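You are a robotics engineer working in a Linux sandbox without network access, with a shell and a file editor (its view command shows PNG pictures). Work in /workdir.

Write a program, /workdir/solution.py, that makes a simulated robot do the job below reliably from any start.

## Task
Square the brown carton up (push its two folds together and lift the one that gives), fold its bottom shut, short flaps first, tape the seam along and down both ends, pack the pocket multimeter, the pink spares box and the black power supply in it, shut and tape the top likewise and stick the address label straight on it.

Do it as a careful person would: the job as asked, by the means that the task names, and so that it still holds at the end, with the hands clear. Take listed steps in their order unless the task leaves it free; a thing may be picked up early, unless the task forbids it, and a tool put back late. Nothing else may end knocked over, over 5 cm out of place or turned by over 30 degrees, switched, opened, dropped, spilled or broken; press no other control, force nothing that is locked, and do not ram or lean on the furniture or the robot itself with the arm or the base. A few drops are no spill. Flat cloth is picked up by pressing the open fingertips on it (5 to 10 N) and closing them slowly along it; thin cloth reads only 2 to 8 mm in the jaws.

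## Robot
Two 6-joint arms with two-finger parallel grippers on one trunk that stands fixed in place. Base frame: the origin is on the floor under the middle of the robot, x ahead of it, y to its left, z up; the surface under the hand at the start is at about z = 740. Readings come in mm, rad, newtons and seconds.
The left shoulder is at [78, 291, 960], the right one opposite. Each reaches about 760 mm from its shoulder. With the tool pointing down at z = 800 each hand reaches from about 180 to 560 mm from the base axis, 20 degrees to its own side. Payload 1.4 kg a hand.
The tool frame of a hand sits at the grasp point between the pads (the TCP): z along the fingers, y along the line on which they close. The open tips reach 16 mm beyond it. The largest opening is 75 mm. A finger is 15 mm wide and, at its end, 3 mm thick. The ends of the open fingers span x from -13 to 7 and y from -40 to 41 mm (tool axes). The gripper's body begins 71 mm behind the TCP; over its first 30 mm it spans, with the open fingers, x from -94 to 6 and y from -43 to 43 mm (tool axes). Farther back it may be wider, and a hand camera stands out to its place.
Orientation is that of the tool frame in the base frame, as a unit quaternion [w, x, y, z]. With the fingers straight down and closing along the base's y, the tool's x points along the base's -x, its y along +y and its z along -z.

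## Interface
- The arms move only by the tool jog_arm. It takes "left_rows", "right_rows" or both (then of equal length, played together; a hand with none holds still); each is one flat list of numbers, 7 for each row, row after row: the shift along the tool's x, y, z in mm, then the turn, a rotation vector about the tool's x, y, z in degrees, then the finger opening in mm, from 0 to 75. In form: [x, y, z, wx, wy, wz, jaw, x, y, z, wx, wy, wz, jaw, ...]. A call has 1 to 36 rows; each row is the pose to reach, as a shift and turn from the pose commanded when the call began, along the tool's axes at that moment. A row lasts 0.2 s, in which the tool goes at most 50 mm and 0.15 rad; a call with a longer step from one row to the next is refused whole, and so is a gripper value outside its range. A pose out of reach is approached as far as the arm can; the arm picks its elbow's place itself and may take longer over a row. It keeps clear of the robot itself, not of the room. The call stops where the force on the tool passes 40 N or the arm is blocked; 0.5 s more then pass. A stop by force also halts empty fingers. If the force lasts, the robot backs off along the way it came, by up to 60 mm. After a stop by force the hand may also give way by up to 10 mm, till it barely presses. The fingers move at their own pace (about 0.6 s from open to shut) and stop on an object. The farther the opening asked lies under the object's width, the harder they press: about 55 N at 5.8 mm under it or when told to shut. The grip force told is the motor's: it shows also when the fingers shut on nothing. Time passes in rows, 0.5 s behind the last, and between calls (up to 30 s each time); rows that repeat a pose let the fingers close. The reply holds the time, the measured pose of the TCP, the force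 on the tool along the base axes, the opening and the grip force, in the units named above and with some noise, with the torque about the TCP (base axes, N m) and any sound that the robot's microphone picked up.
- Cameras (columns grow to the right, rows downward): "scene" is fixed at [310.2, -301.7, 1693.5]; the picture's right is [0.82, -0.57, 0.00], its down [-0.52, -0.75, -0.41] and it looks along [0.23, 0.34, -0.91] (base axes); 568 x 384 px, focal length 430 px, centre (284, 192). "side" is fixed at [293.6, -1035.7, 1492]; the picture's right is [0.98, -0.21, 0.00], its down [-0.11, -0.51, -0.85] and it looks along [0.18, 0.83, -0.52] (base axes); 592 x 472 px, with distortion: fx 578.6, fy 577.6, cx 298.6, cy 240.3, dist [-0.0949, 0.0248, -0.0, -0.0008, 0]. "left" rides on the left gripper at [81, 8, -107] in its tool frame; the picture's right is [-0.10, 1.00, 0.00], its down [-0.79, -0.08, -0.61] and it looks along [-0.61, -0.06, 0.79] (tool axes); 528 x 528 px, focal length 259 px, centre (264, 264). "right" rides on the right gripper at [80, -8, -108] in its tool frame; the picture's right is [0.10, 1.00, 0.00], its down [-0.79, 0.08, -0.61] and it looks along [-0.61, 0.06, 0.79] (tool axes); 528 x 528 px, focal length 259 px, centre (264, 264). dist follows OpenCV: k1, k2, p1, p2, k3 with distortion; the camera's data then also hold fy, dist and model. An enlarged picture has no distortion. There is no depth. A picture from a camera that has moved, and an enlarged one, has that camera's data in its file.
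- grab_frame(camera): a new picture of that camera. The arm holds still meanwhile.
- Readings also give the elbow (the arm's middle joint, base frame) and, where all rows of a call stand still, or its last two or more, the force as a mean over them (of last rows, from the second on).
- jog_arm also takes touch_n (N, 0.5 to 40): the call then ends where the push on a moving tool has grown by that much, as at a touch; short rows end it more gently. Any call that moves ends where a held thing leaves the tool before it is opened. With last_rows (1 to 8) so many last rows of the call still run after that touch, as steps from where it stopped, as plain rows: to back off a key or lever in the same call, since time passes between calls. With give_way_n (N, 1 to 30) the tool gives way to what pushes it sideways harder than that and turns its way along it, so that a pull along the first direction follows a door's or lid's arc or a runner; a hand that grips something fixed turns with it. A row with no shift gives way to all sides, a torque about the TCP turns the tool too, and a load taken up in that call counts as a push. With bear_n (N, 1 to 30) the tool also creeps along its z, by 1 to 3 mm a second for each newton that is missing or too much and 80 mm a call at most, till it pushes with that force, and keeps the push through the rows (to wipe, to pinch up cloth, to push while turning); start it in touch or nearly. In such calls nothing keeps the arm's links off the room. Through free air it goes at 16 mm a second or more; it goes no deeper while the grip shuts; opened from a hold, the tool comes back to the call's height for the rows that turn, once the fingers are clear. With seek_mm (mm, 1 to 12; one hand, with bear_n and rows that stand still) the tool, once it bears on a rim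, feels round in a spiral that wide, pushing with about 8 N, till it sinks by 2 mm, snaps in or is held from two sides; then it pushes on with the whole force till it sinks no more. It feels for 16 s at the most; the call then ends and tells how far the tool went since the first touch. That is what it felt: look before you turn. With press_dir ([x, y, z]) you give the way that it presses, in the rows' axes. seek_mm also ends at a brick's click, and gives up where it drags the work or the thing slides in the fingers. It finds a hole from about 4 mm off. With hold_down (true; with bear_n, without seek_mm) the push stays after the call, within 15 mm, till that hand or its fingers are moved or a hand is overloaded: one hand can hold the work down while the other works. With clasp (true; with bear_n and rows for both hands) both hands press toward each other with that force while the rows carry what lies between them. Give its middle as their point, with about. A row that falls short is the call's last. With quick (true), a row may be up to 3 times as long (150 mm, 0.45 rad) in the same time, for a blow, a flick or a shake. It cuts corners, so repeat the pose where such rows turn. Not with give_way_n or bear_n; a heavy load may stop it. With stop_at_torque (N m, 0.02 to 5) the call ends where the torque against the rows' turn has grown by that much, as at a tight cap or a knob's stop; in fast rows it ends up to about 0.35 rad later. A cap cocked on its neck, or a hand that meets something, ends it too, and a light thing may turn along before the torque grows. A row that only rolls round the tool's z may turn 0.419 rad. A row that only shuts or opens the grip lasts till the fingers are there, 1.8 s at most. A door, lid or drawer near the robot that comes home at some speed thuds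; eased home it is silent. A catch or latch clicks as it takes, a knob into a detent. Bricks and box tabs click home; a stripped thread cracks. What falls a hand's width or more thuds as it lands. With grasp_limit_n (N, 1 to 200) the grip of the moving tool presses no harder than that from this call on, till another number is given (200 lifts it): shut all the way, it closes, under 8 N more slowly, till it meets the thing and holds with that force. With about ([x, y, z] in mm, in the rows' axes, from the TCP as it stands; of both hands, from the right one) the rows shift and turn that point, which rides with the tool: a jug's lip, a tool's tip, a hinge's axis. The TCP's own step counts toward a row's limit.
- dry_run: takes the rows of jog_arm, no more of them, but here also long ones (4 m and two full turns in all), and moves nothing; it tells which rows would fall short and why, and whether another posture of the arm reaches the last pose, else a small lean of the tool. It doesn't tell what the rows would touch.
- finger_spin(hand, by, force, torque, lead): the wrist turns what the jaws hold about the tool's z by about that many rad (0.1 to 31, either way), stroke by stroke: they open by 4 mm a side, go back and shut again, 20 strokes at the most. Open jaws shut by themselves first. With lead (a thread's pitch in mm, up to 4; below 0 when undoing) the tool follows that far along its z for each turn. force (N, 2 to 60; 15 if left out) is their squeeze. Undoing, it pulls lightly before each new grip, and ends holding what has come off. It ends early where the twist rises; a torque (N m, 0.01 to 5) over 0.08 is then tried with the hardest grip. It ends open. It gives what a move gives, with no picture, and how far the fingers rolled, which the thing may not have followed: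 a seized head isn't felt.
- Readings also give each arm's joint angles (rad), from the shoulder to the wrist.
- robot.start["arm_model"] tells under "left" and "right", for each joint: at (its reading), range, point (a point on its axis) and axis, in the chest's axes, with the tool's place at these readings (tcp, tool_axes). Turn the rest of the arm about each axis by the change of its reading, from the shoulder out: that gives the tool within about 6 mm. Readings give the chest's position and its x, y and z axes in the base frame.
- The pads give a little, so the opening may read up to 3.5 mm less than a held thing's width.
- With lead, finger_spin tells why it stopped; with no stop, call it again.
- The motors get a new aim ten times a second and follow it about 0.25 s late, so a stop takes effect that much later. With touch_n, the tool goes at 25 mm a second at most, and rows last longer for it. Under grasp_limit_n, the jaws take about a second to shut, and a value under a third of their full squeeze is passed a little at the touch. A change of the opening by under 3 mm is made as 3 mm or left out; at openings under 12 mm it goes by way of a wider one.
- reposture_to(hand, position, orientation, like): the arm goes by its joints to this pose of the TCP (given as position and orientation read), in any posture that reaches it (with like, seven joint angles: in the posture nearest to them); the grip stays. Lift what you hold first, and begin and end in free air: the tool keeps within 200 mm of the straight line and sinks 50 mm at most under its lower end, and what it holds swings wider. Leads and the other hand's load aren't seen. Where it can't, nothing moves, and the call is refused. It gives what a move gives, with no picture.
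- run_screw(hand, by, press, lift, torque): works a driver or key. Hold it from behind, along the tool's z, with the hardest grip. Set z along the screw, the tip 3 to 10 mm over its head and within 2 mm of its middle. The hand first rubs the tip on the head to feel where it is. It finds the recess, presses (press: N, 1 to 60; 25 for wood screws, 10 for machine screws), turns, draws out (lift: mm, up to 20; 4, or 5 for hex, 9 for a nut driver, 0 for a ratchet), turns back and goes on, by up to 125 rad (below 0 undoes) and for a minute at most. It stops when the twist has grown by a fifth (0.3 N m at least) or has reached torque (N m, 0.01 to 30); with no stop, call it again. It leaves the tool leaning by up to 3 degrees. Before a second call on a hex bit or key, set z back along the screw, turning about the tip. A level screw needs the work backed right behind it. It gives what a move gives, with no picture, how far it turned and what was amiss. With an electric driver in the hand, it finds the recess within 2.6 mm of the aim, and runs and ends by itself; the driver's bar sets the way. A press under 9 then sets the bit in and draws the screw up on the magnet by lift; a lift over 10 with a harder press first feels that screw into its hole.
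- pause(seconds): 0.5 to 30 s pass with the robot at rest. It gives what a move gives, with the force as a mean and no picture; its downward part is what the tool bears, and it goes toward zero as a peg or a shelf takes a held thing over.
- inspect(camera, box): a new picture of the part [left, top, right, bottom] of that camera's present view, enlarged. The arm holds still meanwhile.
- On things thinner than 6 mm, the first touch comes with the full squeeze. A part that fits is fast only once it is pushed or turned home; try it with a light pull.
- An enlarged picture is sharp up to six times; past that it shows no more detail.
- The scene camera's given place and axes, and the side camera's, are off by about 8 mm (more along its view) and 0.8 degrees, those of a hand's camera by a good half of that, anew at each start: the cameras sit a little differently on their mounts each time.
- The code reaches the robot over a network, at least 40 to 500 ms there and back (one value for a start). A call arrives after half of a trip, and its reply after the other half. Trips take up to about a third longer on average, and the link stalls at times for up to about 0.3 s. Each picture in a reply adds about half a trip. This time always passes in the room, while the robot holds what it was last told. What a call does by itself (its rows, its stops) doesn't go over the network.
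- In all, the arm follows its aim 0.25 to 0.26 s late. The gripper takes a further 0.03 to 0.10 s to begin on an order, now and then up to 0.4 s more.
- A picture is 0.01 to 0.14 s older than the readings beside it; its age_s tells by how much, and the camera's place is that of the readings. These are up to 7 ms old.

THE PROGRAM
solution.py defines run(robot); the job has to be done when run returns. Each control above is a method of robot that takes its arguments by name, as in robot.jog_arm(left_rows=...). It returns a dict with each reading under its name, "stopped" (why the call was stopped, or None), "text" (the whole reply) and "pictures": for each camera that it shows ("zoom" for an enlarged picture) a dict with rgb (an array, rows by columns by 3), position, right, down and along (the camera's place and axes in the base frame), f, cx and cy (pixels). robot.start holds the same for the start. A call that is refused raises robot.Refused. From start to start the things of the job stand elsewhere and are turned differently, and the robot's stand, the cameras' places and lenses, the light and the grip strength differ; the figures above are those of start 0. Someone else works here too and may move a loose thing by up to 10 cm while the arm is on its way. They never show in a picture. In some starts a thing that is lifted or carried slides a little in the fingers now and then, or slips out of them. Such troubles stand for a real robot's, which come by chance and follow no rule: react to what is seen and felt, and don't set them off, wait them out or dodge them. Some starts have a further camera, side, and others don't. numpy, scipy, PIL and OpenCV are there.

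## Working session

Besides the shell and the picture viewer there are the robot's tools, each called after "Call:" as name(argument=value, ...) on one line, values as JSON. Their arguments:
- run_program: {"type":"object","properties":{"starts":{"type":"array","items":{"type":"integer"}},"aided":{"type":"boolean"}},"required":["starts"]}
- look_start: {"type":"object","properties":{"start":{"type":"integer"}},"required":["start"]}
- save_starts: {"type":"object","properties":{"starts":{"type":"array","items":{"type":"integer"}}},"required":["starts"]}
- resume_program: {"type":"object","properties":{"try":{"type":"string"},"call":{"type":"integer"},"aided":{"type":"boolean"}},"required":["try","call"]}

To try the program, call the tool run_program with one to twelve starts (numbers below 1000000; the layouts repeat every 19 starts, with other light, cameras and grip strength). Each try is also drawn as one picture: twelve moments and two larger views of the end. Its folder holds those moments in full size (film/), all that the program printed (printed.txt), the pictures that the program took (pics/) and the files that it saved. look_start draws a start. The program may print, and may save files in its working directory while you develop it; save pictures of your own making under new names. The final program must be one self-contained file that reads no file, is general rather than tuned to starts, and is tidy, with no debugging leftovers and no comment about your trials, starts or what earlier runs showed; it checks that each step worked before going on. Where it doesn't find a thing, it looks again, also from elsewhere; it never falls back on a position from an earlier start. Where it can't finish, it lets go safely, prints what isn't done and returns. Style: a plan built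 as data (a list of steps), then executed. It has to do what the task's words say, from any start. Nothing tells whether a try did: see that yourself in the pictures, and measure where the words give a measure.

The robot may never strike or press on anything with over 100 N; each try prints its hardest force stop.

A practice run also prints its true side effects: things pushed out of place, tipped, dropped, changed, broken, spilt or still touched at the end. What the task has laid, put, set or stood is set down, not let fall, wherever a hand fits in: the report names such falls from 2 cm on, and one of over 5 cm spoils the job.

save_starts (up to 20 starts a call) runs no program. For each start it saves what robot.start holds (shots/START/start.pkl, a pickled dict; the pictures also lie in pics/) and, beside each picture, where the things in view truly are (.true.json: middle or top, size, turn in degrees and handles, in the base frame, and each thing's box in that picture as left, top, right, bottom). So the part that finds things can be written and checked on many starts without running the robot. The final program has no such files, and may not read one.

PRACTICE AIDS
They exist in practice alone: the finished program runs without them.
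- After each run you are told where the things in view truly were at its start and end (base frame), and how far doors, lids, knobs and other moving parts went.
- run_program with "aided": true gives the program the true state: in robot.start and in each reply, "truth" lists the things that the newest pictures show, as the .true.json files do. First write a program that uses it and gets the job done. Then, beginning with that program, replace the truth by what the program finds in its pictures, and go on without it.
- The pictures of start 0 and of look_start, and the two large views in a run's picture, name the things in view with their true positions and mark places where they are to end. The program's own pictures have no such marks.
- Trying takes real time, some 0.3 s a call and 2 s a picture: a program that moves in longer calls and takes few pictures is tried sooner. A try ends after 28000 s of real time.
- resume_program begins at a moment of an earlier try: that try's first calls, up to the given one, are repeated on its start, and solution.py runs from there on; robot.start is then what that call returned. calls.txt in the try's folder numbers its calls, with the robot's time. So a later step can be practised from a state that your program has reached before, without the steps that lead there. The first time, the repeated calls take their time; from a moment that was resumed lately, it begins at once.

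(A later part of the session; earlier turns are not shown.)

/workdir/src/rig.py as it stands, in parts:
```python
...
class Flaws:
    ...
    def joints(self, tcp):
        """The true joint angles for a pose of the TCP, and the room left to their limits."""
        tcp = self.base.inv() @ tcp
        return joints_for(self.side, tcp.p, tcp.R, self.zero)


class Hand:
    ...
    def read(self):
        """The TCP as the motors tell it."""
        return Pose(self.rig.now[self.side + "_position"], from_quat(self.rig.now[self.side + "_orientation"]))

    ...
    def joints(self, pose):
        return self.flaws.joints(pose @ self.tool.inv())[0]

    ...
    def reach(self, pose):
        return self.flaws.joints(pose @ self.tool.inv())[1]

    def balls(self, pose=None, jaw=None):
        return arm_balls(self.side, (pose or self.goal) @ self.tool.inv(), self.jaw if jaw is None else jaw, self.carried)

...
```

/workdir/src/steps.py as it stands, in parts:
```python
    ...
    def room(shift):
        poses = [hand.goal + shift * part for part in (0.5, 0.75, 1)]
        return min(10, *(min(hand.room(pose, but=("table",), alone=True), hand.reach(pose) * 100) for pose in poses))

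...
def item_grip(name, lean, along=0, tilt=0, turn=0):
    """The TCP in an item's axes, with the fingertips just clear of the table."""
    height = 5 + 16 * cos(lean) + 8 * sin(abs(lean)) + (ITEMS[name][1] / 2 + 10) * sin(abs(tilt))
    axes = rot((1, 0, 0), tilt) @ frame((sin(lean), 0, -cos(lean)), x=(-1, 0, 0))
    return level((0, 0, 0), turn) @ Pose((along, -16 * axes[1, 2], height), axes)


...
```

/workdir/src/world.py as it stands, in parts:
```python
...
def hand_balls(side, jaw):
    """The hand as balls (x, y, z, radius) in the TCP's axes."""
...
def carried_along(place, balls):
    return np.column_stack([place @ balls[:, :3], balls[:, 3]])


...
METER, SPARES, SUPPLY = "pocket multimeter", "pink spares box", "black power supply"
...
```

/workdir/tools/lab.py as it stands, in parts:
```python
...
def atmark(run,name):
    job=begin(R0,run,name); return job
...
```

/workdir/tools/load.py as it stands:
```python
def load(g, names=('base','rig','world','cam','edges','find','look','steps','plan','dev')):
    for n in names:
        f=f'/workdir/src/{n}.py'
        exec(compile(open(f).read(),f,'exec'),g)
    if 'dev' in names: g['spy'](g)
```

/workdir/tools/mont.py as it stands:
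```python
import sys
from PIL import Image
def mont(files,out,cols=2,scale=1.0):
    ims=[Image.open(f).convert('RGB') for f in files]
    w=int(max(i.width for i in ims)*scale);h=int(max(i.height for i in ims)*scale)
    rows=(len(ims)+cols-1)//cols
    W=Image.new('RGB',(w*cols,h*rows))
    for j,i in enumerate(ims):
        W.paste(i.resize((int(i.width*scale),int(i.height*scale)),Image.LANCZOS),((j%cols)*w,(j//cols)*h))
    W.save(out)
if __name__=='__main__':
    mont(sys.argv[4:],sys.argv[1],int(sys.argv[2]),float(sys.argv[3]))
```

```bash
cd /workdir; sed -n 45,66p runs/075_start117/log.txt | cut -c1-190; echo; sed -n 11,20p runs/075_start117/log.txt | cut -c1-190; cat src/find.py
```

```text
   see box p54 e0.51 d0.1  moved [0.9 0.2] err [-0.7  0.5] -0.5 skew 1/1 [32 85  0 -1] ft=1 lB=92 lw=89 rB=85 2s
TROUBLE short a short flap still stands up @fold_short_flaps:496
   at lm0,0,-1 F0,0,-1 rm1,2,0 F2,0,1 ft=1 lB=92 lw=89 rB=85 C 345 -212 864 -55 90
MARK trouble2 call 179 t=487
   see box p57 e0.64 d0.1  moved [1.1 0.1] err [-1.3 -0.4] -0.5 skew 1/1 [93 85 -1  0] ft=1 lB=92 lw=89 rB=85 2s
   see box p57 e0.64 d0.1  moved [1.1 0.1] err [-1.3 -0.4] -0.5 skew 1/1 [93 85 -1  0] ft=1 lB=92 lw=89 rB=85 4s
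   see box p57 e0.12 d0.2 UNSURE moved [25.8  1.2] err [  3.9 -25.1] 0.7 skew 5/1 [ 1 -1 66 61] ft=1 lB=92 lw=89 rB=85 4s
   see box p59 e0.59 d0.1  moved [0.4 0.6] err [-1.6 -0.2] -1.1 skew 1/1 [93 85 -1  1] ft=1 lB=92 lw=89 rB=85 2s
held 2.9  lm0,0,1 F1,0,0 rm1,0,1 F0,0,2 kB=1 ft=1 lB=93 lw=90 rB=93 C 346 -212 864 -56 90
tucked  lm-1,-1,1 F0,0,5 rm1,-1,1 F0,0,2 kB=63 fB=-8 ft=1 lB=93 lw=90 rB=93 C 344 -214 864 -56 90
   see box p61 e0.51 d0.1  moved [0.9 0.1] err [-1.9  0.4] -0.3 skew -0/-0 [92 86 -1 35] kB=35 fB=-1 ft=1 lB=92 lw=90 rB=85 2s
MARK tuck call 204 t=563
   see box p63 e0.57 d0.4  moved [2.1 0.6] err [0.2 0.6] -0.8 skew -0/-0 [90 87 -1 36] kB=35 fB=-1 ft=1 lB=92 lw=90 rB=85 1s
fold  lm-3,3,-6 F4,1,7 rm0,-1,0 F-1,-2,0 kB=65 fB=7 ft=1 lB=92 lw=91 rB=88 C 342 -217 864 -56 90
fold  lm-7,3,-4 F-1,5,14 rm0,-1,0 F-3,-3,0 kB=90 kt=1 fB=6 lB=92 lw=91 rB=90 C 343 -216 864 -56 90
fold  lm-6,3,-4 F5,5,14 rm-1,-1,-1 F-6,-3,2 kB=90 kt=3 fB=41 ft=1 lB=92 lw=91 rB=91 C 345 -215 864 -56 90
fold  lm-5,3,-3 F-1,1,14 rm-1,-2,-2 F-1,-1,5 kB=90 kt=2 fB=89 ft=2 lB=92 lw=91 rB=91 C 344 -216 864 -56 90
   see box p65 e0.55 d0.1  moved [1.9 0.8] err [-0.7  0.2] 0.0 skew -0/0 [92 87 53 53] kB=53 kt=2 fB=52 ft=1 lB=92 lw=90 rB=87 2s
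MARK long call 220 t=610
   see gun p67 e0.69 c0.26 d0.2  moved [2.2 0.5] err [ 0.3 -2.4] 0.6
took tape gun 21.8  lm0,-1,-1 F1,0,0 rm2,0,1 F1,-1,1 kB=53 kt=2 fB=52 ft=1 lB=92 lw=90 rB=87 C 344 -214 864 -56 90
held 75.1 [-0.9  0.2 -0.1] 1.6  lm0,-1,-1 F1,0,0 rm1,-2,-1 F-1,2,-5 kB=53 kt=2 fB=52 ft=1 lB=92 lw=90 rB=87 C 344 -214 864 -56 90

TROUBLE room a hand was stopped: stopped in row 7 (left hand): the force on the tool changed by as much as was asked; the commanded pose now lies on the row's line, as far along as the tool 
   at lm0,0,0 F0,1,3 rm2,1,0 F0,0,0 lw=2 C 360 -172 742 -93 0
MARK trouble1 call 83 t=219
   see pink p35 e0.64 c0.52 d0.3  moved [53.5  3.1] err [ 0.1 -0.4] -0.3
   see pink p35 e0.63 c0.52 d0.3  moved [53.4  3.2] err [ 0.  -0.6] -0.4
   see multimeter p37 e0.49 c0.57 d0.3  moved [1.2 0.1] err [0.5 2.3] -0.7
took pocket multimeter 55.1  lm0,-1,0 F0,0,0 rm1,0,1 F0,-1,0 lw=2 C 360 -172 742 -93 0
held 76.4 [-0.2 -0.7  0.5] 0.3  lm0,-1,0 F0,0,0 rm1,1,0 F1,4,-2 lw=2 C 360 -172 742 -93 0
held 79.2 [-1.  -0.4  0.9] 0.1  lm0,-1,0 F0,0,0 rm1,0,1 F-5,1,-2 lw=2 C 360 -172 742 -93 0
   see multimeter p40 e0.48 c0.61 d0.3  moved [0.8 0.3] err [-0.2 -0.5] -0.6
LOOKS = {
    FLAT: Outline(flat_carton(ORIGIN), wood=np.add(border(330, 210, 10), (75, 0, 0))),
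    METER: Outline([brick(100, 51, 24)], loop(rectangle(92, 45, 27)), step=7, yellow=border(99, 50, 24), black=border(50, 30, 27)),
    SPARES: Outline([brick(90, 50, 28)], step=7, pink=border(84, 45, 28)),
    SUPPLY: Outline([brick(78, 43, 28.5)], step=7, black=border(68, 34, 28.5), wood=border(100, 66, 28.5)),
    LABEL: Outline(lines=loop(rectangle(77, 116, LABEL_HEIGHT)), step=7, white=border(68, 106, LABEL_HEIGHT),
                   black=[(x, y, LABEL_HEIGHT) for x in (-50, 50) for y in range(-20, 80, 15)]),
    GUN: Outline([block(ORIGIN, (-186, -62), (-36, -15), (17, 43))], step=9,
                 lines=loop(circle(UP * 55, 37, 24)) + loop(circle(UP * 55, 53.7, 32)) + loop(circle(vec(103, -61, 57), 12, 10)),
                 orange=circle(UP * 55, 45, 10), blue=circle(UP * 55, 26, 6) + [(x, -25, 45) for x in range(-175, -70, 15)]),
    LEAFLET: Outline(lines=loop([SHEET @ (x, 0, z) for x, z in ((-210, 0), (210, 0), (210, 300), (-210, 300))]),
                     white=[(x, 8, 10) for x in range(-200, 201, 25)],
                     wood=[(x, -14, 0) for x in range(-200, 201, 50)] + [(x, 8, 10) for x in (-230, -220, 220, 230)] * 2)}
INSIDE_LOOKS = {name: LOOKS[name].at(Pose(UP * 2 * CARD)) for name in ITEMS}
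del INSIDE_LOOKS[SUPPLY].colours["wood"]
CLOSE_LOOKS = {**{name: Outline(LOOKS[name].boxes, loop(rectangle(92, 45, 27)) * (name == METER), step=3) for name in ITEMS},
               GUN: Outline(LOOKS[GUN].boxes, loop(circle(UP * 55, 37, 120)) + loop(circle(UP * 55, 53.7, 160)), step=2)}
ZONES = {**dict.fromkeys([*ITEMS, LABEL], (470, 80, 300, 300)),
         FLAT: (420, -150, 240, 280), GUN: (480, -480, 260, 280), LEAFLET: (700, -200, 220, 320)}


class Sighting:
    """Where a thing seems to be, how clear its edges and its colours are there, and how loosely the edges fix it."""

    def __init__(self, found, edges, colours, doubt):
        self.found, self.edges, self.colours, self.doubt = found, edges, colours, max(doubt[:3])
        self.merit = edges + colours - self.doubt / 5
        self.sure = edges > 0.27 and colours > np.interp(edges, (0.55, 0.75), (0.3, 0.1)) and self.doubt < 1.2


def best_views(views, outline, count=8):
    middle = outline.points.mean(0)
    return sorted(views, key=lambda v: -v.shows(outline.points, ()).mean() / norm(v.pose.p - middle))[:count]


def locate(views, outline, place, reach, turn, others=()):
    """Search and fit a rigid thing."""
    sightings = []
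    for spot in [place] + search(views, outline, place, reach, turn):
        near, put = best_views(views, outline.at(spot)), lambda x: spot @ level((x[0], x[1], 0), x[2])
        x, doubt = refine(near, lambda x: outline.at(put(x)), (0, 0, 0), (6, 6, 4), others)
        found = outline.at(put(x))
        taken = any(box.distance(found.points.mean(0) - UP * 2) < 0 for box in others)
        sightings.append(Sighting(put(x), *np.multiply(clearness(near, found, others), not taken), doubt))
    return max(sightings, key=lambda s: s.merit)


def locate_held(view, outline, tcp, grip, spread):
    """How a thing lies in the fingers, as the TCP in its axes: it can have slid along the pads and turned between them."""
    held, sightings = lambda x: Pose((x[0], x[3], x[1]), rot((0, 1, 0), x[2])) @ grip.inv(), []
    shape = lambda x: outline.at(tcp @ held(x))
    for seed in itertools.product((0, -3, 3), repeat=3):
        x, doubt = refine([view], shape, vec(*seed, 0) * spread, spread, (), (12, 8, 5, 3, 2) if any(seed) else (5, 3, 2))
        likely = 0.18 * (not any(seed)) - norm(x / spread) / 50
        sightings.append(Sighting(held(x).inv(), clearness([view], shape(x))[0] + likely, 1.0, doubt / 5))
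    return max(sightings, key=lambda s: s.edges)


def locate_label(views, pinch, droop):
    """Fit the label as a strip that bends along its length: the pose of its pinched end, and its bends."""
    end = lambda x: pinch @ level(x[:3], x[3])

    def shape(x):
        spine = [end(x).turned(-end(x).R[:, 0], x[4]) @ Pose((0, -57 - PINCH.p[1], 0))]
        for bend in (*x[5:], 0):
            spine.append(spine[-1] @ Pose((0, 38, 0), rot((-1, 0, 0), bend)))
        rim = [p @ vec(38, 0, 0) for p in spine] + [p @ vec(-38, 0, 0) for p in spine[::-1]]
        return Outline(lines=loop(rim), step=5, white=[p @ vec(side, y, 0) for p in spine[:-1] for side in (-34, 34) for y in (10, 28)])

    fits = []
    for across, along, yaw in itertools.product((0, -10, 10), (0, -8, 8), (0, -12, 12)):
        x = (across, along, 0, yaw, 0, droop, droop / 4)
        for widths in ((9, 6, 4), (4, 3), (2, 1.5)):
            x, doubt = refine(views, shape, x, (5, 5, 1, 4, 2, 6, 5), (), widths)
        fits.append((Sighting(end(x), *clearness(views, shape(x)), doubt / 3), x[4:]))
        if fits[-1][0].edges > 0.78:
            break
    return max(fits, key=lambda fit: fit[0].edges)


def carton_look(box, taped):
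    return Outline(box.boxes(), [(box.at(-107, y, CARD), box.at(107, y, CARD)) for y in (-24, 24) if taped], step=10)


def locate_carton(views, box, reach, turn, others=(), trust=1.0):
    """Search and fit the opened carton, with its skew and the angles of its upper flaps; trust is how sure those are."""
    stance, sightings = box.place.inv() @ box.pose, []
    spread = [6, 6, 3, 3] + [6 if name in box.loose() else 0.01 if box.flat else 2 for name in box.folded]
    for spot in [box.place] + search(views, carton_look(box.moved(stance), box.flat), box.place, reach, turn, 2):
        def put(x):
            place = spot @ level((x[0], x[1], 0), x[2])
            return Carton(place if box.stands else lying(place, box.rim, x[3]).pose, box.rim, x[3], **dict(zip(box.folded, x[4:])))

        shape = lambda x: carton_look(put(x), box.flat)
        x, _ = refine(views, shape, [0, 0, 0, box.skew, *box.folded.values()], spread, others, (7, 5, 4, 3))
        found = put(x).bent(**box.folded)
        for name in box.loose() if trust == 1 or box.folded["near"] > 36 else ("far", "near", *SIDES):
            if name not in SIDES or found.folded["far"] < 15:
                found = found.bent(**{name: flap_angle(views, found, name, others, trust)})
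        x, doubt = refine(views, shape, [*x[:4], *found.folded.values()], spread, others, (2.5, 2, 1.5, 1.2))
        sightings.append(Sighting(put(x), *clearness(views, shape(x), others), doubt))
    return max(sightings, key=lambda s: s.merit - box.place.gap(s.found.place)[0] / 2000)


def flap_angle(views, box, name, others, trust):
    """The angle at which the edges of a flap show best, its free edge above all; in doubt, the one that is expected."""
    others = [*others, *(b for b in box.boxes() if np.any(b.pose.p != box.leaf(name).pose.p))]

    def merit(angle):
        leaf = box.leaf(name, angle)
        end = Outline(lines=[leaf.pose @ (leaf.half * [(-1, y, 1), (1, y, 1)]) for y in (-1, 1)], step=8)
        shown = (clearness(views, end, [leaf, *others])[0] + clearness(views, Outline([leaf], step=8), others)[0]) / 1.5
        return shown - trust * np.clip(abs(angle - box.folded[name]) - 5, 0, 25) / 100

    return max(np.arange(0.0, 110.0 if name in SIDES else 71.0, 2.5), key=merit)


TAPE_HUE = 0.08


def tape_shows(view, box, points, outward):
    """How much more orange these points of the seam are than the card beside them; nan where the view does not tell."""
    across = points + np.multiply.outer((-8, 8, -46, 46), box.t)[:, None]
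    hue = view.sample(view.project(across), view.shade) @ (2, -1, -1)
    seen = np.all([view.shows(row, box.boxes()) for row in across], axis=0) & (unit(view.pose.p - points.mean(0)) @ outward > 0.25)
    return np.where(seen, hue[:2].min(0) - hue[2:].min(0), np.nan)


def table_edges(views):
    """How far ahead the table begins, and how far to the left it ends."""
    def wooden(low, size, share, axis):
        return np.quantile(plan(views, low, size, TABLE, ["wood"])["wood"][..., 0], share, axis=axis) > 0.4

    near = 130 + PIXEL * np.argmax(np.cumsum(0.5 - np.append(False, wooden(vec(130, -400), (200, 300), 0.5, 0))))
    return near, 150 + PIXEL * np.argmax(np.cumsum(wooden(vec(near + 20, 150), (190, 150), 0.75, 1) - 0.5))
```

```bash
cd /workdir; sed -n '/MARK aside/,/MARK pp/p' runs/075_start125/log.txt | sed -E 's/ (lB|rB|fB|kB|lw)=[0-9-]+//g' | cut -c1-230
```

```text
MARK aside call 350 t=1034
   see pink p103 e0.63 c0.78 d0.3  moved [1.4 0.2] err [-0.1  0.3] -0.1
took pink spares box 48.8  lm0,-1,0 F0,0,0 rm0,1,0 F0,0,0 kt=1 ft=-1 rt=1 C 490 -133 790 -59 90
held 105.9 [ 0.5 -0.6  1.8] -1.2  lm1,-1,0 F0,0,-2 rm0,1,0 F0,0,0 kt=1 ft=-1 rt=1 C 490 -133 790 -59 90
held 95.7 [ 0.4 -0.6  1.8] -1.1  lm0,0,2 F0,2,0 rm0,0,0 F0,0,0 kt=1 ft=-1 rt=1 C 490 -133 790 -59 90
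   see pink p106 e0.64 c0.62 d0.3  moved [0.4 0.5] err [ 0.7 -1.3] -0.3
   see pink p107 e0.56 c0.82 d0.4  moved [4.2 0.3] err [1.6 2.8] -0.0
took pink spares box 0.0  lm0,-2,1 F1,0,0 rm0,0,0 F0,0,0 kt=1 ft=-1 rt=1 C 490 -133 790 -59 90
TROUBLE pp the pink spares box is not in the fingers @pack:759>pick_up:105
   at lm0,-2,1 F1,0,0 rm0,0,0 F0,0,0 kt=1 ft=-1 rt=1 C 490 -133 790 -59 90
MARK trouble1 call 373 t=1099
   see box p109 e0.52 d0.1  moved [0.8 0.3] err [-0.4  0.5] -0.5 skew -3/3 [0 0 2 0] kt=1 ft=-1 rt=1 3s
   see box p111 e0.38 d0.2  moved [0.9 0.1] err [0.4 0. ] -0.4 skew -2/3 [-1  1  1 -1] kt=1 ft=-1 rt=1 1s
   see pink p112 e0.19 c0.00 d0.8 UNSURE moved [8.4 0.2] err [ 90.7 187.7] 20.4
   see pink p113 e0.27 c0.27 d0.6 UNSURE moved [49.4  0.8] err [47.5  0.1] -0.8
   see pink p113 e0.71 c0.85 d0.2  moved [93.5  0.8] err [1.  0.7] -0.8
   see pink p115 e0.56 c0.86 d0.4  moved [2.8 0.9] err [2.8 2.8] 0.1
   !! call 398 stopped in row 6 (right hand): the force on the tool changed by as much as was asked; the commanded pose now lies on the row's line, as far along as the tool got []
TROUBLE pp a hand was stopped: stopped in row 6 (right hand): the force on the tool changed by as much as was asked; the commanded pose now lies on the row's line, as far along as the tool got @pack:757>hand_over:749>shift_item:25
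   at lm1,-2,0 F-1,0,0 rm0,0,0 F0,-1,-1 kt=1 ft=-1 rt=1 C 490 -133 790 -59 90
MARK trouble2 call 399 t=1161
   see box p117 e0.49 d0.2  moved [1.1 0.4] err [-0.1 -0.9] -0.8 skew -3/3 [ 0  2  0 -1] kt=1 ft=-1 rt=1 2s
   see box p119 e0.35 d0.2  moved [1.5 0.3] err [-0.7  0.4] -0.5 skew -2/3 [-1  1  1 -1] kt=1 ft=-1 rt=1 1s
   see pink p120 e0.21 c0.00 d0.7 UNSURE moved [81.6 93.8] err [ 18.2 133. ] -65.7
   see pink p121 e0.67 c0.83 d0.2  moved [4.  0.1] err [ 0.4 -0.4] 0.2
   see pink p123 e0.56 c0.86 d0.4  moved [4.1 0. ] err [2.8 3. ] 0.2
   !! call 425 stopped in row 5 (right hand): the force on the tool changed by as much as was asked; the commanded pose now lies on the row's line, as far along as the tool got []
TROUBLE pp a hand was stopped: stopped in row 5 (right hand): the force on the tool changed by as much as was asked; the commanded pose now lies on the row's line, as far along as the tool got @pack:757>hand_over:749>shift_item:25
   at lm2,-3,0 F0,1,-1 rm0,0,0 F0,-1,-2 kt=1 ft=-1 rt=1 C 490 -133 790 -59 90
MARK trouble3 call 426 t=1227
   see box p125 e0.56 d0.1  moved [1.1 0.4] err [-0.9 -0.7] -0.0 skew -2/3 [ 0  1  0 -1] kt=1 ft=-1 rt=1 2s
   see box p127 e0.35 d0.2  moved [1.3 0.2] err [0.1 0.1] -0.2 skew -3/3 [-1  1  1 -2] kt=1 ft=-1 rt=1 1s
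   see pink p128 e0.19 c0.00 d0.7 UNSURE moved [81.3 93.6] err [ 19.3 133.2] -65.6
   see pink p129 e0.50 c0.53 d0.4  moved [3.6 2.7] err [ 1.9 -0.5] -2.5
   see pink p131 e0.60 c0.82 d0.5  moved [4.  2.4] err [2.4 3.5] -0.1
   !! call 452 stopped in row 10 (right hand): the force on the tool changed by as much as was asked; the commanded pose now lies on the row's line, as far along as the tool got []
TROUBLE pp a hand was stopped: stopped in row 10 (right hand): the force on the tool changed by as much as was asked; the commanded pose now lies on the row's line, as far along as the tool got @pack:757>hand_over:749>shift_item:2
   at lm1,-4,0 F1,1,1 rm0,0,0 F-4,-3,14 kt=1 ft=-1 rt=1 C 490 -133 790 -59 90
MARK trouble4 call 453 t=1291
   see box p133 e0.51 d0.1  moved [0.6 0.4] err [0.  0.7] -0.6 skew -3/3 [-1  1  0  0] kt=1 ft=-1 rt=1 2s
   see box p135 e0.34 d0.2  moved [1.  0.2] err [0.8 0.1] -0.4 skew -2/3 [-1  1  0 -1] kt=1 ft=-1 rt=1 1s
   see pink p136 e0.21 c0.00 d0.8 UNSURE moved [8.  0.4] err [ 90.7 187.7] 20.2
   see pink p137 e0.70 c0.49 d0.3  moved [3.7 1.2] err [ 1.5 -0.1] -1.3
   see pink p139 e0.55 c0.86 d0.5  moved [3.3 1.5] err [2.6 3. ] 0.1
   !! call 479 stopped in row 6 (right hand): the force on the tool changed by as much as was asked; the commanded pose now lies on the row's line, as far along as the tool got []
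TROUBLE pp a hand was stopped: stopped in row 6 (right hand): the force on the tool changed by as much as was asked; the commanded pose now lies on the row's line, as far along as the tool got @pack:757>hand_over:749>shift_item:25
   at lm1,-4,0 F1,2,1 rm0,0,0 F0,0,1 kt=1 ft=-1 rt=1 C 490 -133 790 -59 90
MARK trouble5 call 480 t=1357
   see box p141 e0.42 d0.2  moved [1.6 0.1] err [ 0.  -1.3] -0.6 skew -3/3 [ 0  2  1 -2] kt=1 ft=-1 rt=1 2s
   see box p143 e0.37 d0.2  moved [1.9 0.2] err [0.2 0.5] -0.4 skew -3/3 [-1  1  1 -1] kt=1 ft=-1 rt=1 1s
   see pink p144 e0.17 c0.00 d0.8 UNSURE moved [7.1 0.3] err [ 89.2 187.5] 20.9
   see pink p145 e0.62 c0.40 d0.4  moved [2.9 0. ] err [1.6 0.3] 0.1
   see pink p147 e0.56 c0.83 d0.5  moved [3.5 0. ] err [2.2 3.7] 0.1
took pink spares box 48.8  lm1,-4,0 F1,0,0 rm0,0,1 F-1,-2,7 kt=1 ft=-1 rt=1 C 490 -133 790 -59 90
held 77.8 [-3.7  0.6  4.5] -3.0  lm1,-4,0 F0,0,1 rm0,1,0 F0,0,-2 kt=1 ft=-1 rt=1 C 490 -133 790 -59 90
held 82.8 [-0.4 -0.1  0.3] -0.4  lm1,-4,0 F1,0,1 rm0,1,1 F-1,1,0 kt=1 ft=-1 rt=1 C 490 -133 790 -59 90
   see pink p150 e0.53 c0.00 d0.5 UNSURE moved [0.8 0. ] err [4.1 2.9] 0.1
   see pink p150 e0.53 c0.00 d0.5 UNSURE moved [0.8 0. ] err [4.1 2.9] 0.1
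   see pink p151 e0.53 c0.90 d0.4  moved [2.9 0.1] err [3.1 1. ] 0.0
   see pink p152 e0.55 c0.81 d0.4  moved [3.1 0.3] err [0.9 3.2] 0.3
took pink spares box 48.8  lm1,-4,0 F0,0,0 rm0,0,0 F0,0,0 kt=1 ft=-1 rt=1 C 490 -133 790 -59 90
held 73.7 [-1.6  1.   3.7] -1.8  lm1,-4,0 F0,0,0 rm0,1,0 F0,0,-2 kt=1 ft=-1 rt=1 C 490 -133 790 -59 90
   see box p154 e0.36 d0.2  moved [0.7 0.3] err [ 0.1 -0.1] -0.6 skew -3/3 [ 0  1  1 -2] kt=1 ft=-1 rt=1 1s
held 88.5 [ 0.3  0.  -0.4] -0.6  lm1,-4,0 F0,0,0 rm1,1,2 F0,0,0 kt=1 ft=-1 rt=1 C 490 -133 790 -59 90
in  lm1,-4,0 F0,0,0 rm0,1,2 F-1,0,1 kt=1 ft=-1 rt=1 C 490 -133 790 -59 90
down 48.8  lm1,-4,0 F0,0,0 rm1,1,2 F-1,0,1 kt=1 ft=-1 rt=1 C 490 -133 790 -59 90
out  lm1,-4,0 F0,0,0 rm1,0,-1 F-1,0,-1 kt=1 ft=-1 rt=1 C 490 -133 790 -59 90
   see box p156 e0.37 d0.2  moved [0.7 0.1] err [0.8 0. ] -0.8 skew -3/3 [-1  1  1 -1] kt=1 ft=-1 rt=1 1s
   see pink p157 e0.63 c0.91 d0.5  moved [3.3 0.5] err [0.8 1.6] 0.8
inside [-40.9  29.5] 0.5  lm1,-4,0 F0,0,0 rm0,1,1 F-2,0,-1 kt=1 ft=-1 rt=1 C 490 -133 790 -59 90
MARK pp call 537 t=1484
```

```bash
cd /workdir; R=runs/075_start125; T=$(find $R -maxdepth 1 -name 's*trouble_scene.png' | sort); echo $T; python3 tools/mont.py v/a.png 3 1.0 $(echo $T | cut -d' ' -f2,4) $R/p115_right.png $R/p113_*.png $R/p131_right.png; cat tools/lab.py
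```

```text
runs/075_start125/s108_trouble_scene.png runs/075_start125/s116_trouble_scene.png runs/075_start125/s124_trouble_scene.png runs/075_start125/s132_trouble_scene.png runs/075_start125/s140_trouble_scene.png
# offline helpers: exec(open('/workdir/tools/lab.py').read())
import sys,glob; sys.path.insert(0,'/workdir/tools')
from load import load; import os; os.makedirs('/tmp/w',exist_ok=True); os.chdir('/tmp/w'); load(globals())
ALL=pickle.load(open('/workdir/tools/layouts.pkl','rb'))
EDGES=[300,154,310,180,150,194,150,300,290,150,230,156,335,320,296,345,220,290,196]
class R0:
    Refused=ZeroDivisionError
    start=pickle.load(open('/workdir/shots/0/start.pkl','rb'))
def newjob(n=None):
    job=Job(Rig(R0)); JOB[0]=job
    if n is not None:
        for k,p in unpk(ALL[n]).items(): job.know(FLAT if k=='carton' else k,p)
        job.edge=EDGES[n]; job.gun_home=job.places[GUN]
    return job
def lv(run,n):
    f=glob.glob(f'/workdir/runs/{run}/p{n:03d}_*.png')[0]; d=pickle.load(open(f[:-3]+'pkl','rb'))
    v=View.__new__(View); v.__dict__.update(unpk(d['view'])); v.rgb=np.array(Image.open(f).convert('RGB')); v.free=np.unpackbits(d['free'])[:528*528].reshape(528,528)
    shade=np.log(cv2.GaussianBlur(v.rgb.astype(np.float32),(0,0),0.8)+8); v.shade,v.edges=shade-v.wood(shade,unpk(d['world']).get('carton',())),edge_map(shade,v.free); v.n=n
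    v.d={k:unpk(x) for k,x in d.items() if k not in('view','free')}; v.others=[b for k,bs in v.d['world'].items() if k not in('carton','table') for b in bs]; return v
def draw(v,*outlines,crop=None,k=1,others=()):
    im=cv2.resize(v.rgb,None,fx=k,fy=k,interpolation=cv2.INTER_CUBIC)
    for o,c in zip(outlines,[(255,0,0),(0,255,0),(0,200,255)]):
        for u in v.project(o.points[v.shows(o.points,[*o.boxes,*others])]): cv2.circle(im,tuple(int(x) for x in (u+.5)*k),1,c,-1)
    if crop is not None:
        c=np.clip(v.project(crop[0]),crop[1],528-crop[1]).astype(int)*k; r=crop[1]*k; im=im[c[1]-r:c[1]+r,c[0]-r:c[0]+r]
    return im
def tile(ims,cols=4,out='/workdir/v/a.png'):
    h,w=max(i.shape[0] for i in ims),max(i.shape[1] for i in ims); W=np.zeros((h*((len(ims)+cols-1)//cols),w*cols,3),np.uint8)
    for j,i in enumerate(ims): W[j//cols*h:j//cols*h+i.shape[0],j%cols*w:j%cols*w+i.shape[1]]=i
    Image.fromarray(W).save(out)
def held_view(run,n):
    v=lv(run,n); h=v.d['hands'][v.side]
    class RG: now=v.d['now']
    h.rig=RG; return v,h
def atmark(run,name):
    job=begin(R0,run,name); return job
def topview(job,extra=(),k=0.9):
    im=np.full((int(620*k),int(1150*k),3),255,np.uint8); P=lambda p:(int((480-p[1])*k),int((760-p[0])*k))
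    for b in (job.kept_free if job.kept_free is not None else ()): cv2.circle(im,P(b),int(b[3]*k),(235,235,200),-1)
    for name,bs in job.rig.world.items():
        for b in bs if name!='table' else ():
            c=np.array([P(b.pose@(b.half*s)) for s in itertools.product((-1,1),repeat=3)],np.int32); cv2.polylines(im,[cv2.convexHull(c)],True,{METER:(200,160,0),SPARES:(255,0,160),SUPPLY:(0,0,0)}.get(name,(90,90,255)),1+(name in ITEMS))
    cv2.line(im,P((job.edge,480)),P((job.edge,-670)),(0,160,0)); cv2.line(im,P((140,job.brink)),P((760,job.brink)),(0,160,0))
    for p in extra: cv2.circle(im,P(p),2,(255,0,0),-1)
    return im
```

View /workdir/v/a.png

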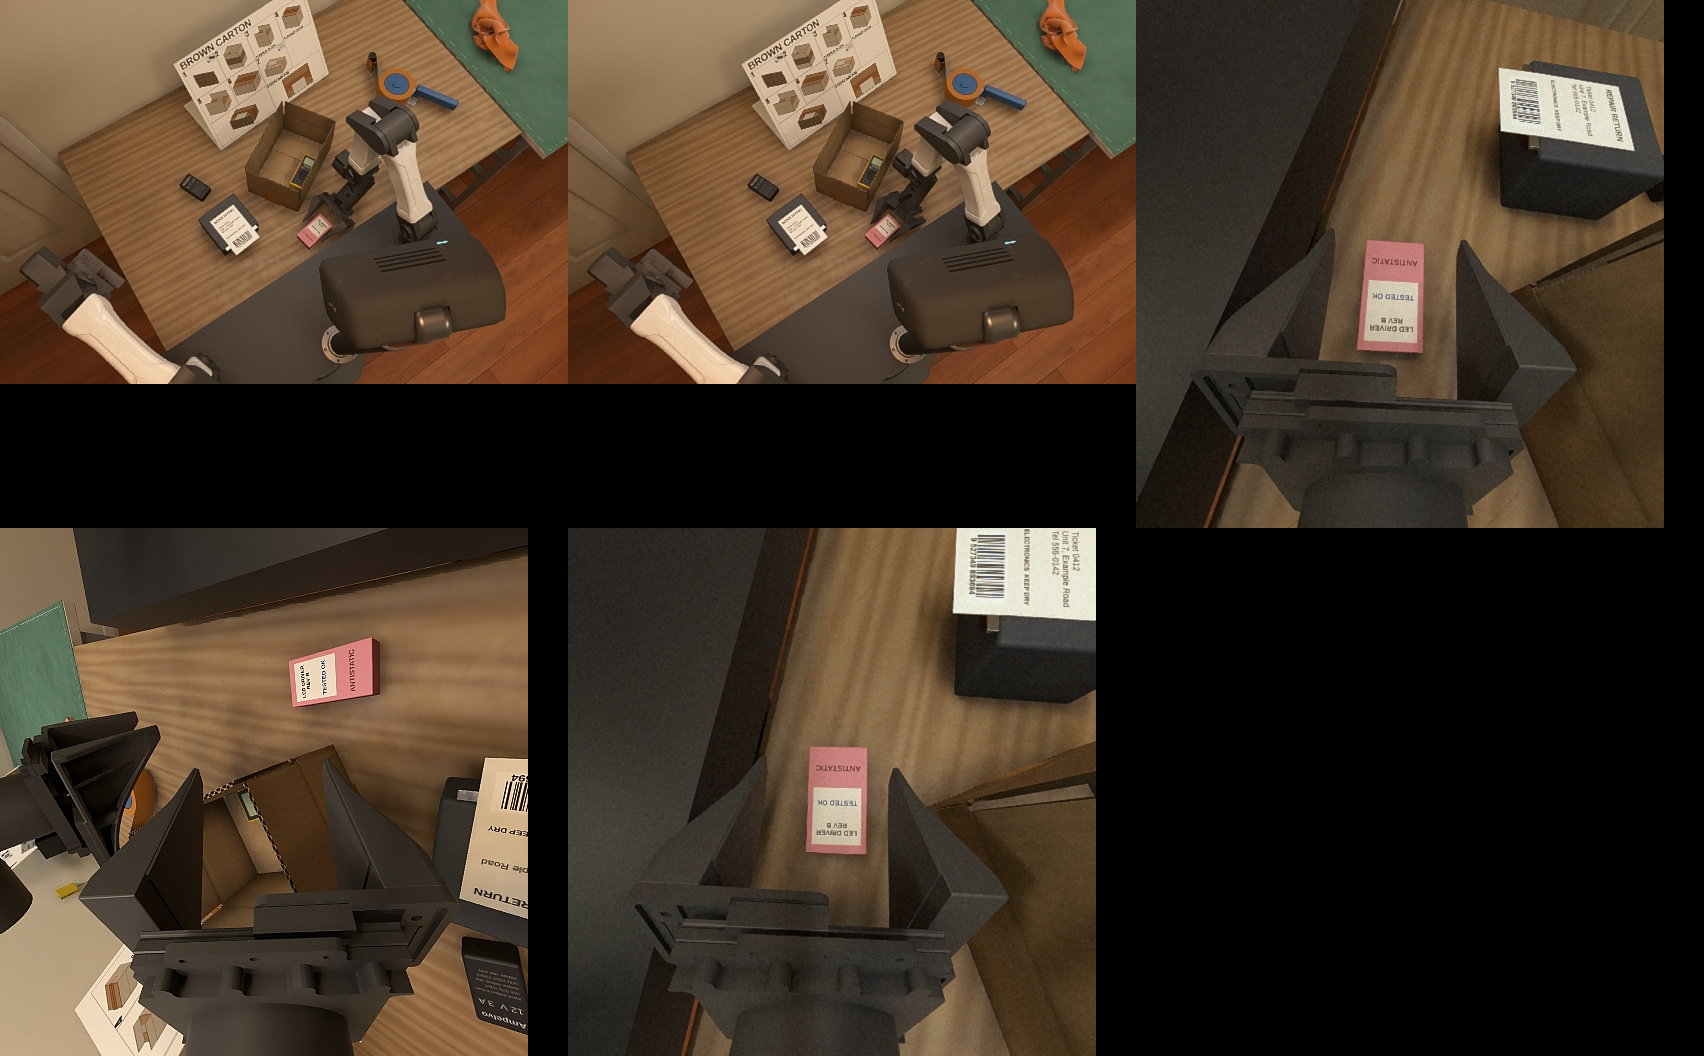

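```bash
cd /workdir; cat > /tmp/w/a.py <<'E'
exec(open('/workdir/tools/lab.py').read())
for k in (2,3,4,5):
    job=atmark('075_start125',f'trouble{k}'); h=job.right; pl=job.places[SPARES]
    t=h.pose; rel=pl.inv()@t
    print(k,'tcp',t.p,'rel',rel.p,'z',t.R[:,2].round(2),'y',t.R[:,1].round(2),'reach',round(h.reach(t),2),'q',np.degrees(h.joints(t)), 'room',h.room(t,75,(SPARES,'table'),True))
    b=h.balls(t,75); print('   low',(b[:,2]-b[:,3]).min()-TABLE, job.rig.now['text'][:700].replace('\n',' | '))
E
python3 /tmp/w/a.py
```

```text
2 tcp [ 232.2 -129.7  787.4] rel [-0.6  0.  47.4] z [-0.1  0.8 -0.5] y [1.  0.2 0. ] reach 0.52 q [  2.2  40.5 144.9   7.3  32.   76. ] room 13.981970548838348
   low 3.212047010028755 clock: 1160.8 | left_position: [298.6, 386.7, 1033.0] | left_orientation: [0.198, -0.151, 0.967, 0.06] | left_force: [-1.0, -0.4, -0.2] | left_wrist_torque: [0.0, -0.02, 0.02] | left_grip_width: 69.7 | left_finger_force: 0.0 | left_joint angles: [-0.309, -0.26, 0.0, 1.85, 1.14, 1.627, -0.01] | left_elbow: [14.0, 285.0, 1215.0] | right_position: [237.2, -128.2, 791.7] | right_orientation: [-0.405, 0.593, 0.636, 0.282] | right_force: [0.3, -1.1, -0.9] | right_wrist_torque: [0.09, 0.01, -0.05] | right_grip_width: 70.6 | right_finger_force: 0.0 | right_joint angles: [0.045, 0.707, 0.0, 2.538, 0.173, 0.562, 1.391] | right_elbow: [251.1, -291.2, 1160.9] | right joints allow a turn about the tool's z of: [0.349, -1.396] | chest posit
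3 tcp [ 231.8 -129.8  787.1] rel [-0.5 -0.5 47.1] z [-0.1  0.8 -0.5] y [1.  0.2 0. ] reach 0.52 q [  2.3  40.7 144.6   8.   32.   75.4] room 13.989884753818615
   low 2.905792465898344 clock: 1226.9 | left_position: [299.6, 386.0, 1033.0] | left_orientation: [0.198, -0.151, 0.967, 0.058] | left_force: [-0.2, 0.7, -1.0] | left_wrist_torque: [-0.03, 0.03, 0.0] | left_grip_width: 69.7 | left_finger_force: 0.1 | left_joint angles: [-0.307, -0.258, 0.0, 1.848, 1.14, 1.625, -0.009] | left_elbow: [15.0, 285.9, 1215.1] | right_position: [236.8, -128.3, 791.5] | right_orientation: [-0.406, 0.591, 0.638, 0.281] | right_force: [0.2, -0.8, -1.5] | right_wrist_torque: [0.09, 0.04, 0.0] | right_grip_width: 70.6 | right_finger_force: 0.0 | right_joint angles: [0.045, 0.71, 0.0, 2.531, 0.185, 0.564, 1.381] | right_elbow: [251.9, -291.0, 1160.0] | right joints allow a turn about the tool's z of: [0.349, -1.396] | chest posit
4 tcp [ 233.1 -129.1  769.8] rel [-0.5  0.4 29.8] z [-0.2  0.7 -0.7] y [ 1.   0.2 -0.1] reach 0.5 q [  6.7  35.4 144.4  10.   44.8  85.8] room 12.02270424897888
   low 5.7685276984038865 clock: 1291.0 | left_position: [298.8, 385.5, 1032.7] | left_orientation: [0.198, -0.151, 0.967, 0.057] | left_force: [0.9, 0.7, 0.6] | left_mean force: [0.94, 0.61, 0.89] | left_wrist_torque: [0.03, 0.01, 0.0] | left_grip_width: 69.7 | left_finger_force: 0.0 | left_joint angles: [-0.311, -0.264, 0.0, 1.854, 1.138, 1.62, -0.01] | left_elbow: [14.0, 285.1, 1214.9] | right_position: [236.2, -128.7, 773.2] | right_orientation: [-0.352, 0.638, 0.662, 0.176] | right_force: [0.1, -0.7, -1.3] | right_mean force: [-3.99, -2.91, 14.37] | right_wrist_torque: [0.05, 0.01, 0.02] | right_grip_width: 70.6 | right_finger_force: 0.0 | right_joint angles: [0.124, 0.616, 0.0, 2.529, 0.218, 0.787, 1.566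] | right_elbow: [231.0, -278.9, 1174.9] | ri
5 tcp [ 231.9 -130.   787.4] rel [-0.1 -0.5 47.4] z [-0.1  0.8 -0.5] y [1.  0.2 0. ] reach 0.52 q [  2.2  40.6 144.5   8.3  32.1  75.3] room 14.189807977718829
   low 3.3967134943015935 clock: 1357.1 | left_position: [298.8, 385.4, 1032.3] | left_orientation: [0.198, -0.152, 0.967, 0.056] | left_force: [0.6, 1.5, 0.6] | left_wrist_torque: [0.0, -0.02, -0.03] | left_grip_width: 69.7 | left_finger_force: 0.0 | left_joint angles: [-0.309, -0.264, 0.0, 1.855, 1.138, 1.62, -0.007] | left_elbow: [12.9, 284.9, 1215.1] | right_position: [236.9, -128.5, 791.8] | right_orientation: [-0.406, 0.591, 0.638, 0.28] | right_force: [-0.4, 0.3, 0.7] | right_wrist_torque: [0.02, 0.03, -0.02] | right_grip_width: 70.6 | right_finger_force: 0.0 | right_joint angles: [0.044, 0.707, 0.0, 2.531, 0.185, 0.565, 1.384] | right_elbow: [251.2, -291.1, 1161.2] | right joints allow a turn about the tool's z of: [0.349, -1.396] | chest posit
```

```bash
cd /workdir; cat src/world.py | sed -n 1,184p; cat > /tmp/w/a.py <<'E'
exec(open('/workdir/tools/lab.py').read())
for tilt in (0,12):
  for lean in (-58,-52,-45,-40,-35,-30,-15,0,15,30,45,52,58):
    g=item_grip(SPARES,lean,0,tilt); b=carried_along(g,hand_balls('right',75)); l=b[:,2]-b[:,3]; hb=hand_balls('right',75)
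    body=hb[:,2]<-15
    print(tilt,lean,'tips',l[~body].min().round(1),'body',l[body].min().round(1),hb[body][l[body].argmin()])
E
python3 /tmp/w/a.py
```

```text
class Box:
    def __init__(self, pose, size):
        self.pose, self.half = pose, np.array(size, float) / 2

    def distance(self, points):
        q = np.abs((points - self.pose.p) @ self.pose.R) - self.half
        return np.linalg.norm(np.maximum(q, 0), axis=-1) + np.minimum(q.max(-1), 0)

    def at(self, place):
        return Box(place @ self.pose, 2 * self.half)


def block(pose, x, y, z):
    """A box given by its spans along the axes of a pose."""
    spans = np.array([x, y, z], float)
    return Box(pose @ Pose(spans.mean(1)), np.abs(spans[:, 1] - spans[:, 0]))


def level(p, yaw):
    return Pose(p, rot(UP, yaw))


def string_of_balls(a, b, radius, step=None, n=None):
    n = n or max(1, math.ceil(norm(np.subtract(b, a)) / (step or radius)))
    return np.column_stack([np.linspace(a, b, n + 1), np.full(n + 1, radius)])


@functools.lru_cache(None)
def hand_balls(side, jaw):
    """The hand as balls (x, y, z, radius) in the TCP's axes."""
    eye = (86, 8 if side == "left" else -8, -114)
    parts = [string_of_balls((-43, 0, -120), (-43, 0, -165), 34), string_of_balls((-10, 0, -135), eye, 8, 16), [(*eye, 19)]]
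    for s in (-1, 1):
        for f in np.linspace(0, 1, 8):
            for y in (jaw / 2 + 1.5, jaw / 2 + 1.5 + 20 * f):
                parts.append(string_of_balls((6, s * y, 15 - 86 * f), (-7 - 86 * f, s * y, 15 - 86 * f), 1.5, 16))
        for y in (15, 42):
            parts.append(string_of_balls((-8, s * y, -86), (-80, s * y, -86), 15))
    return np.vstack(parts)


def arm_balls(side, tcp, jaw, carried=None):
    """Hand, wrist and arm as balls in the base frame."""
    balls = hand_balls(side, round(jaw / 5) * 5)
    if carried is not None:
        balls = np.vstack([balls, carried])
    q = joints_for(side, tcp.p, tcp.R)[0]
    r = heading(math.degrees(q[0]) * (-1 if side == "left" else 1))
    along = lambda pitch: r * math.sin(pitch) + UP * math.cos(pitch)
    elbow = vec(60, 300 if side == "left" else -300, 960) + r * 20 + along(q[1]) * UPPER
    knuckle = tcp @ vec(-CRANK, 0, -HAND)
    link, out = along(q[1] + q[2] + q[3]), along(q[1] + q[2] + q[3] - math.pi / 2)
    wrist, motor = knuckle - link * WRIST, Pose(knuckle, np.column_stack([link, cross(out, link), out]))
    return np.vstack([carried_along(tcp, balls), carried_along(motor, MOTOR_BALLS),
                      string_of_balls(knuckle, wrist, 42, n=2), string_of_balls(wrist, elbow, 44, n=FOREARM_BALLS - 1)])


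def clearance(balls, boxes):
    return min((np.min(b.distance(balls[:, :3]) - balls[:, 3]) for b in boxes), default=500.0)


def apart(balls, others):
    return np.min(cdist(balls[:, :3], others[:, :3]) - balls[:, 3:] - others[:, 3])


TABLE_TOP = block(ORIGIN, (-500, 1500), (-1500, 1500), (0, TABLE))
STAND = [block(ORIGIN, (-300, 168), (-450, 450), (0, 884)), *(block(ORIGIN, (0, 120), (s * 245, s * 355), (0, 1005)) for s in (-1, 1))]
TRUNK_FRONT, FOREARM_BALLS = 95.0, 7
MOTOR_BALLS = np.array([(19 * cos(a), 19 * sin(a), z, 15) for a in range(0, 360, 60) for z in (52, 79)])

LONG, WIDE, HIGH, FLAP, CARD = 220.0, 150.0, 96.0, 76.0, 3.5
ON_FLAPS, ON_BOTTOM = HIGH + FLAP, HIGH + CARD


class Carton:
    """The opened carton. Its pose lies in the middle of its lower end, x to the right, z to its upper end;
    rim is the height of the upper creases, skew how far it is out of square, folded how far the upper flaps are bent in."""
    PLACES = {"left": (-1, 0), "right": (1, 0), "near": (0, -1), "far": (0, 1)}

    def __init__(self, pose, rim, skew=0.0, **folded):
        self.pose, self.rim, self.skew = pose, rim, skew
        self.folded = {**dict.fromkeys(self.PLACES, 0.0), **folded}
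        self.u, self.t = pose.R[:, 0], cross(UP, pose.R[:, 0])
        self.stands, self.flat = pose.R[2, 2] > 0.7, min(self.folded["near"], self.folded["far"]) > 84
        self.place = level((*(pose @ vec(0, 0, rim - HIGH / 2))[:2], TABLE), bearing(self.u))

    def bent(self, **folded):
        return Carton(self.pose, self.rim, self.skew, **{**self.folded, **folded})

    def moved(self, pose):
        return Carton(pose, self.rim, self.skew, **self.folded)

    def loose(self):
        """The flaps that have been bent and lie uppermost, unless they are held flat."""
        bent = [name for name, angle in self.folded.items() if angle > 15 and not self.flat]
        return [name for name in bent if name not in SIDES] or bent

    def at(self, x=0.0, y=0.0, z=0.0):
        return self.pose @ vec(x, y, self.rim + z)

    def holds(self, point):
        """Whether a point lies between the walls or the upright flaps."""
        return block(self.pose, (-LONG / 2, LONG / 2), (-WIDE / 2, WIDE / 2), (0, self.rim + FLAP)).distance(point) < 0

    def flap(self, name, angle=None):
        """A flap's pose: in the middle of its crease, y outward from its face, z toward its free edge."""
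        (x, y), s, c = self.PLACES[name], sin(self.skew), cos(self.skew)
        out, up = self.pose.R @ vec(x * c, y - x * s, 0), self.pose.R[:, 2]
        upright = Pose(self.at(x * LONG / 2 + y * s * WIDE / 2, y * c * WIDE / 2, -CARD * abs(x)), frame(up, y=out))
        return upright.turned(cross(out, up), self.folded[name] if angle is None else angle)

    def leaf(self, name, angle=None):
        half = (WIDE if self.PLACES[name][0] else LONG) / 2 - 3
        return block(self.flap(name, angle), (-half, half), (0, CARD), (0, FLAP))

    def boxes(self):
        parts = []
        for name, (x, _) in self.PLACES.items():
            crease, half, wall = self.flap(name, 0), (WIDE if x else LONG) / 2, HIGH - 2 * CARD * abs(x)
            parts.append(block(crease, (-half, half), (0, CARD), (-wall, 0)))
            if not (self.flat and x):
                parts.append(self.leaf(name))
            if self.rim == ON_FLAPS:
                parts.append(block(crease, (3 - half, half - 3), (0, CARD), (-wall - FLAP, -wall)))
        if self.rim == ON_BOTTOM:
            parts.append(block(self.pose, (-LONG / 2, LONG / 2), (-WIDE / 2, WIDE / 2), (0, 2 * CARD)))
        return parts


def lying(place, rim, skew=0.0):
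    """The carton on its side with the upper end toward the robot; place is on the table under the middle of its walls."""
    return Carton(place @ Pose((0, rim - HIGH / 2, WIDE / 2 * cos(skew) + CARD), rot((1, 0, 0), 90)), rim, skew)


def flat_carton(place, opened=2.0):
    """The panels of the carton lying on its front wall; place is under the middle of that wall, x toward the right fold."""
    boxes, corner = [], place @ Pose((-LONG / 2, 0, CARD + 1))
    for length, turn in ((LONG, opened), (WIDE, 180 - opened), (LONG, opened), (WIDE, 0)):
        crease = HIGH / 2 - (CARD if length == WIDE else 0)
        boxes.append(block(corner, (0, length), (-crease, crease), (-CARD, 0)))
        boxes += [block(corner, (3, length - 3), (s * crease, s * (crease + FLAP)), (-CARD, 0)) for s in (-1, 1)]
        corner = corner @ Pose((length, 0, 0), rot((0, -1, 0), turn))
    return boxes


def brick(x, y, z):
    return block(ORIGIN, (-x / 2, x / 2), (-y / 2, y / 2), (0, z))


def carried_along(place, balls):
    return np.column_stack([place @ balls[:, :3], balls[:, 3]])


FLAT, GUN, LABEL, LEAFLET = "flat carton", "tape gun", "address label", "leaflet"
METER, SPARES, SUPPLY = "pocket multimeter", "pink spares box", "black power supply"
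ITEMS = {METER: (105.0, 55.0, 29.0), SPARES: (90.0, 50.0, 28.0), SUPPLY: (80.0, 45.0, 30.0)}
LABEL_HEIGHT, SHEET = 75.0, Pose((0, 0, 0), rot((-1, 0, 0), 28))
PINCH = Pose((0, -40, LABEL_HEIGHT))
LABEL_BALLS = np.vstack([string_of_balls(PINCH @ (x, 0, 0), PINCH @ (x, 85, -14), 18) for x in (-22, 22)])

# Each thing's axes start on the table: under an item's middle (x along it), the label's middle (y into the feeder),
# the middle of the leaflet's foot (y backward) and the middle of the gun's roll (x toward its nose).
BODIES = {**{name: [brick(*size)] for name, size in ITEMS.items()},
          FLAT: [block(ORIGIN, (-110, 260), (-124, 124), (0, 13))],
          LABEL: [block(ORIGIN, (-60, 60), (-33, 85), (0, 76)), block(ORIGIN, (-39, 39), (-58, 0), (73, 77))],
          LEAFLET: [block(SHEET, (-210, 210), (0, 100), (0, 300))],
          GUN: [block(level((0, 0, 0), yaw), (-52, 52), (-24, 24), (0, 56)) for yaw in (0, 45, 90, 135)]
          + [block(ORIGIN, (-186, -55), (-37, -13), (0, 46)), block(level((0, 0, 0), -30), (50, 132), (-14, 24), (0, 58))]}
ROLLER, HANDLE = Pose((103.5, -61, 30)), vec(-88, -25.5, 26)
GUN_BALLS = np.vstack([[(28 * cos(a), 28 * sin(a), 30, 27) for a in range(0, 360, 45)],
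                       string_of_balls((-175, -25, 30), (-60, -25, 30), 16), string_of_balls((104, -61, 10), (104, -61, 46), 12),
                       string_of_balls((88, -38, 8), (88, -38, 50), 7), string_of_balls((-55, -40, 3), (95, -60, 3), 5, 15)])


def item_balls(name):
    length, width, height = ITEMS[name]
    r = height / 2
    return np.vstack([string_of_balls((r - length / 2, y, r), (length / 2 - r, y, r), r) for y in (r - width / 2, width / 2 - r)])


# How a thing is held: its width at the grip, the opening and the force for it, its shape, its working point and its load.
Hold = collections.namedtuple("Hold", "width opening force balls point load")
HOLDS = {**{name: Hold(size[1] - 2, size[1] + 20, 22, item_balls(name), ORIGIN, (1.0, UP * 15)) for name, size in ITEMS.items()},
         GUN: Hold(22, 60, 200, GUN_BALLS, ROLLER, (4.0, vec(-105, 50, -5))), LABEL: Hold(0, 14, 20, LABEL_BALLS, PINCH, None)}
0 -58 tips -2.9 body -22.5 [-93.  -39.  -71.    1.5]
0 -52 tips 0.7 body -9.9 [-93.  -39.  -71.    1.5]
0 -45 tips 4.9 body 4.9 [-43.9 -39.  -21.9   1.5]
0 -40 tips 4.9 body 9.5 [-43.9 -39.  -21.9   1.5]
0 -35 tips 4.9 body 13.9 [-43.9 -39.  -21.9   1.5]
0 -30 tips 4.9 body 18.4 [-43.9 -39.  -21.9   1.5]
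0 -15 tips 4.7 body 30.8 [-43.9 -39.  -21.9   1.5]
0 0 tips 4.5 body 41.4 [  6.  -39.  -21.9   1.5]
0 15 tips 5.0 body 40.6 [  6.  -39.  -21.9   1.5]
0 30 tips 5.4 body 37.3 [  6.  -39.  -21.9   1.5]
0 45 tips 5.6 body 22.8 [  86.   -8. -114.   19.]
0 52 tips 5.7 body 4.6 [  86.   -8. -114.   19.]
0 58 tips 5.7 body -11.3 [  86.   -8. -114.   19.]
12 -58 tips -4.5 body -26.6 [-93.  -59.  -71.    1.5]
12 -52 tips -0.9 body -14.3 [-93.  -59.  -71.    1.5]
12 -45 tips 3.2 body 0.3 [-93.  -59.  -71.    1.5]
12 -40 tips 4.4 body 7.1 [-43.9 -47.6 -21.9   1.5]
12 -35 tips 4.4 body 11.5 [-43.9 -47.6 -21.9   1.5]
12 -30 tips 4.4 body 15.8 [-43.9 -47.6 -21.9   1.5]
12 -15 tips 4.2 body 28.0 [-43.9 -47.6 -21.9   1.5]
12 0 tips 4.0 body 38.3 [  6.  -47.6 -21.9   1.5]
12 15 tips 4.5 body 37.5 [  6.  -47.6 -21.9   1.5]
12 30 tips 4.9 body 34.3 [  6.  -47.6 -21.9   1.5]
12 45 tips 5.1 body 28.0 [  86.   -8. -114.   19.]
12 52 tips 5.2 body 10.1 [  86.   -8. -114.   19.]
12 58 tips 5.2 body -5.4 [  86.   -8. -114.   19.]
```

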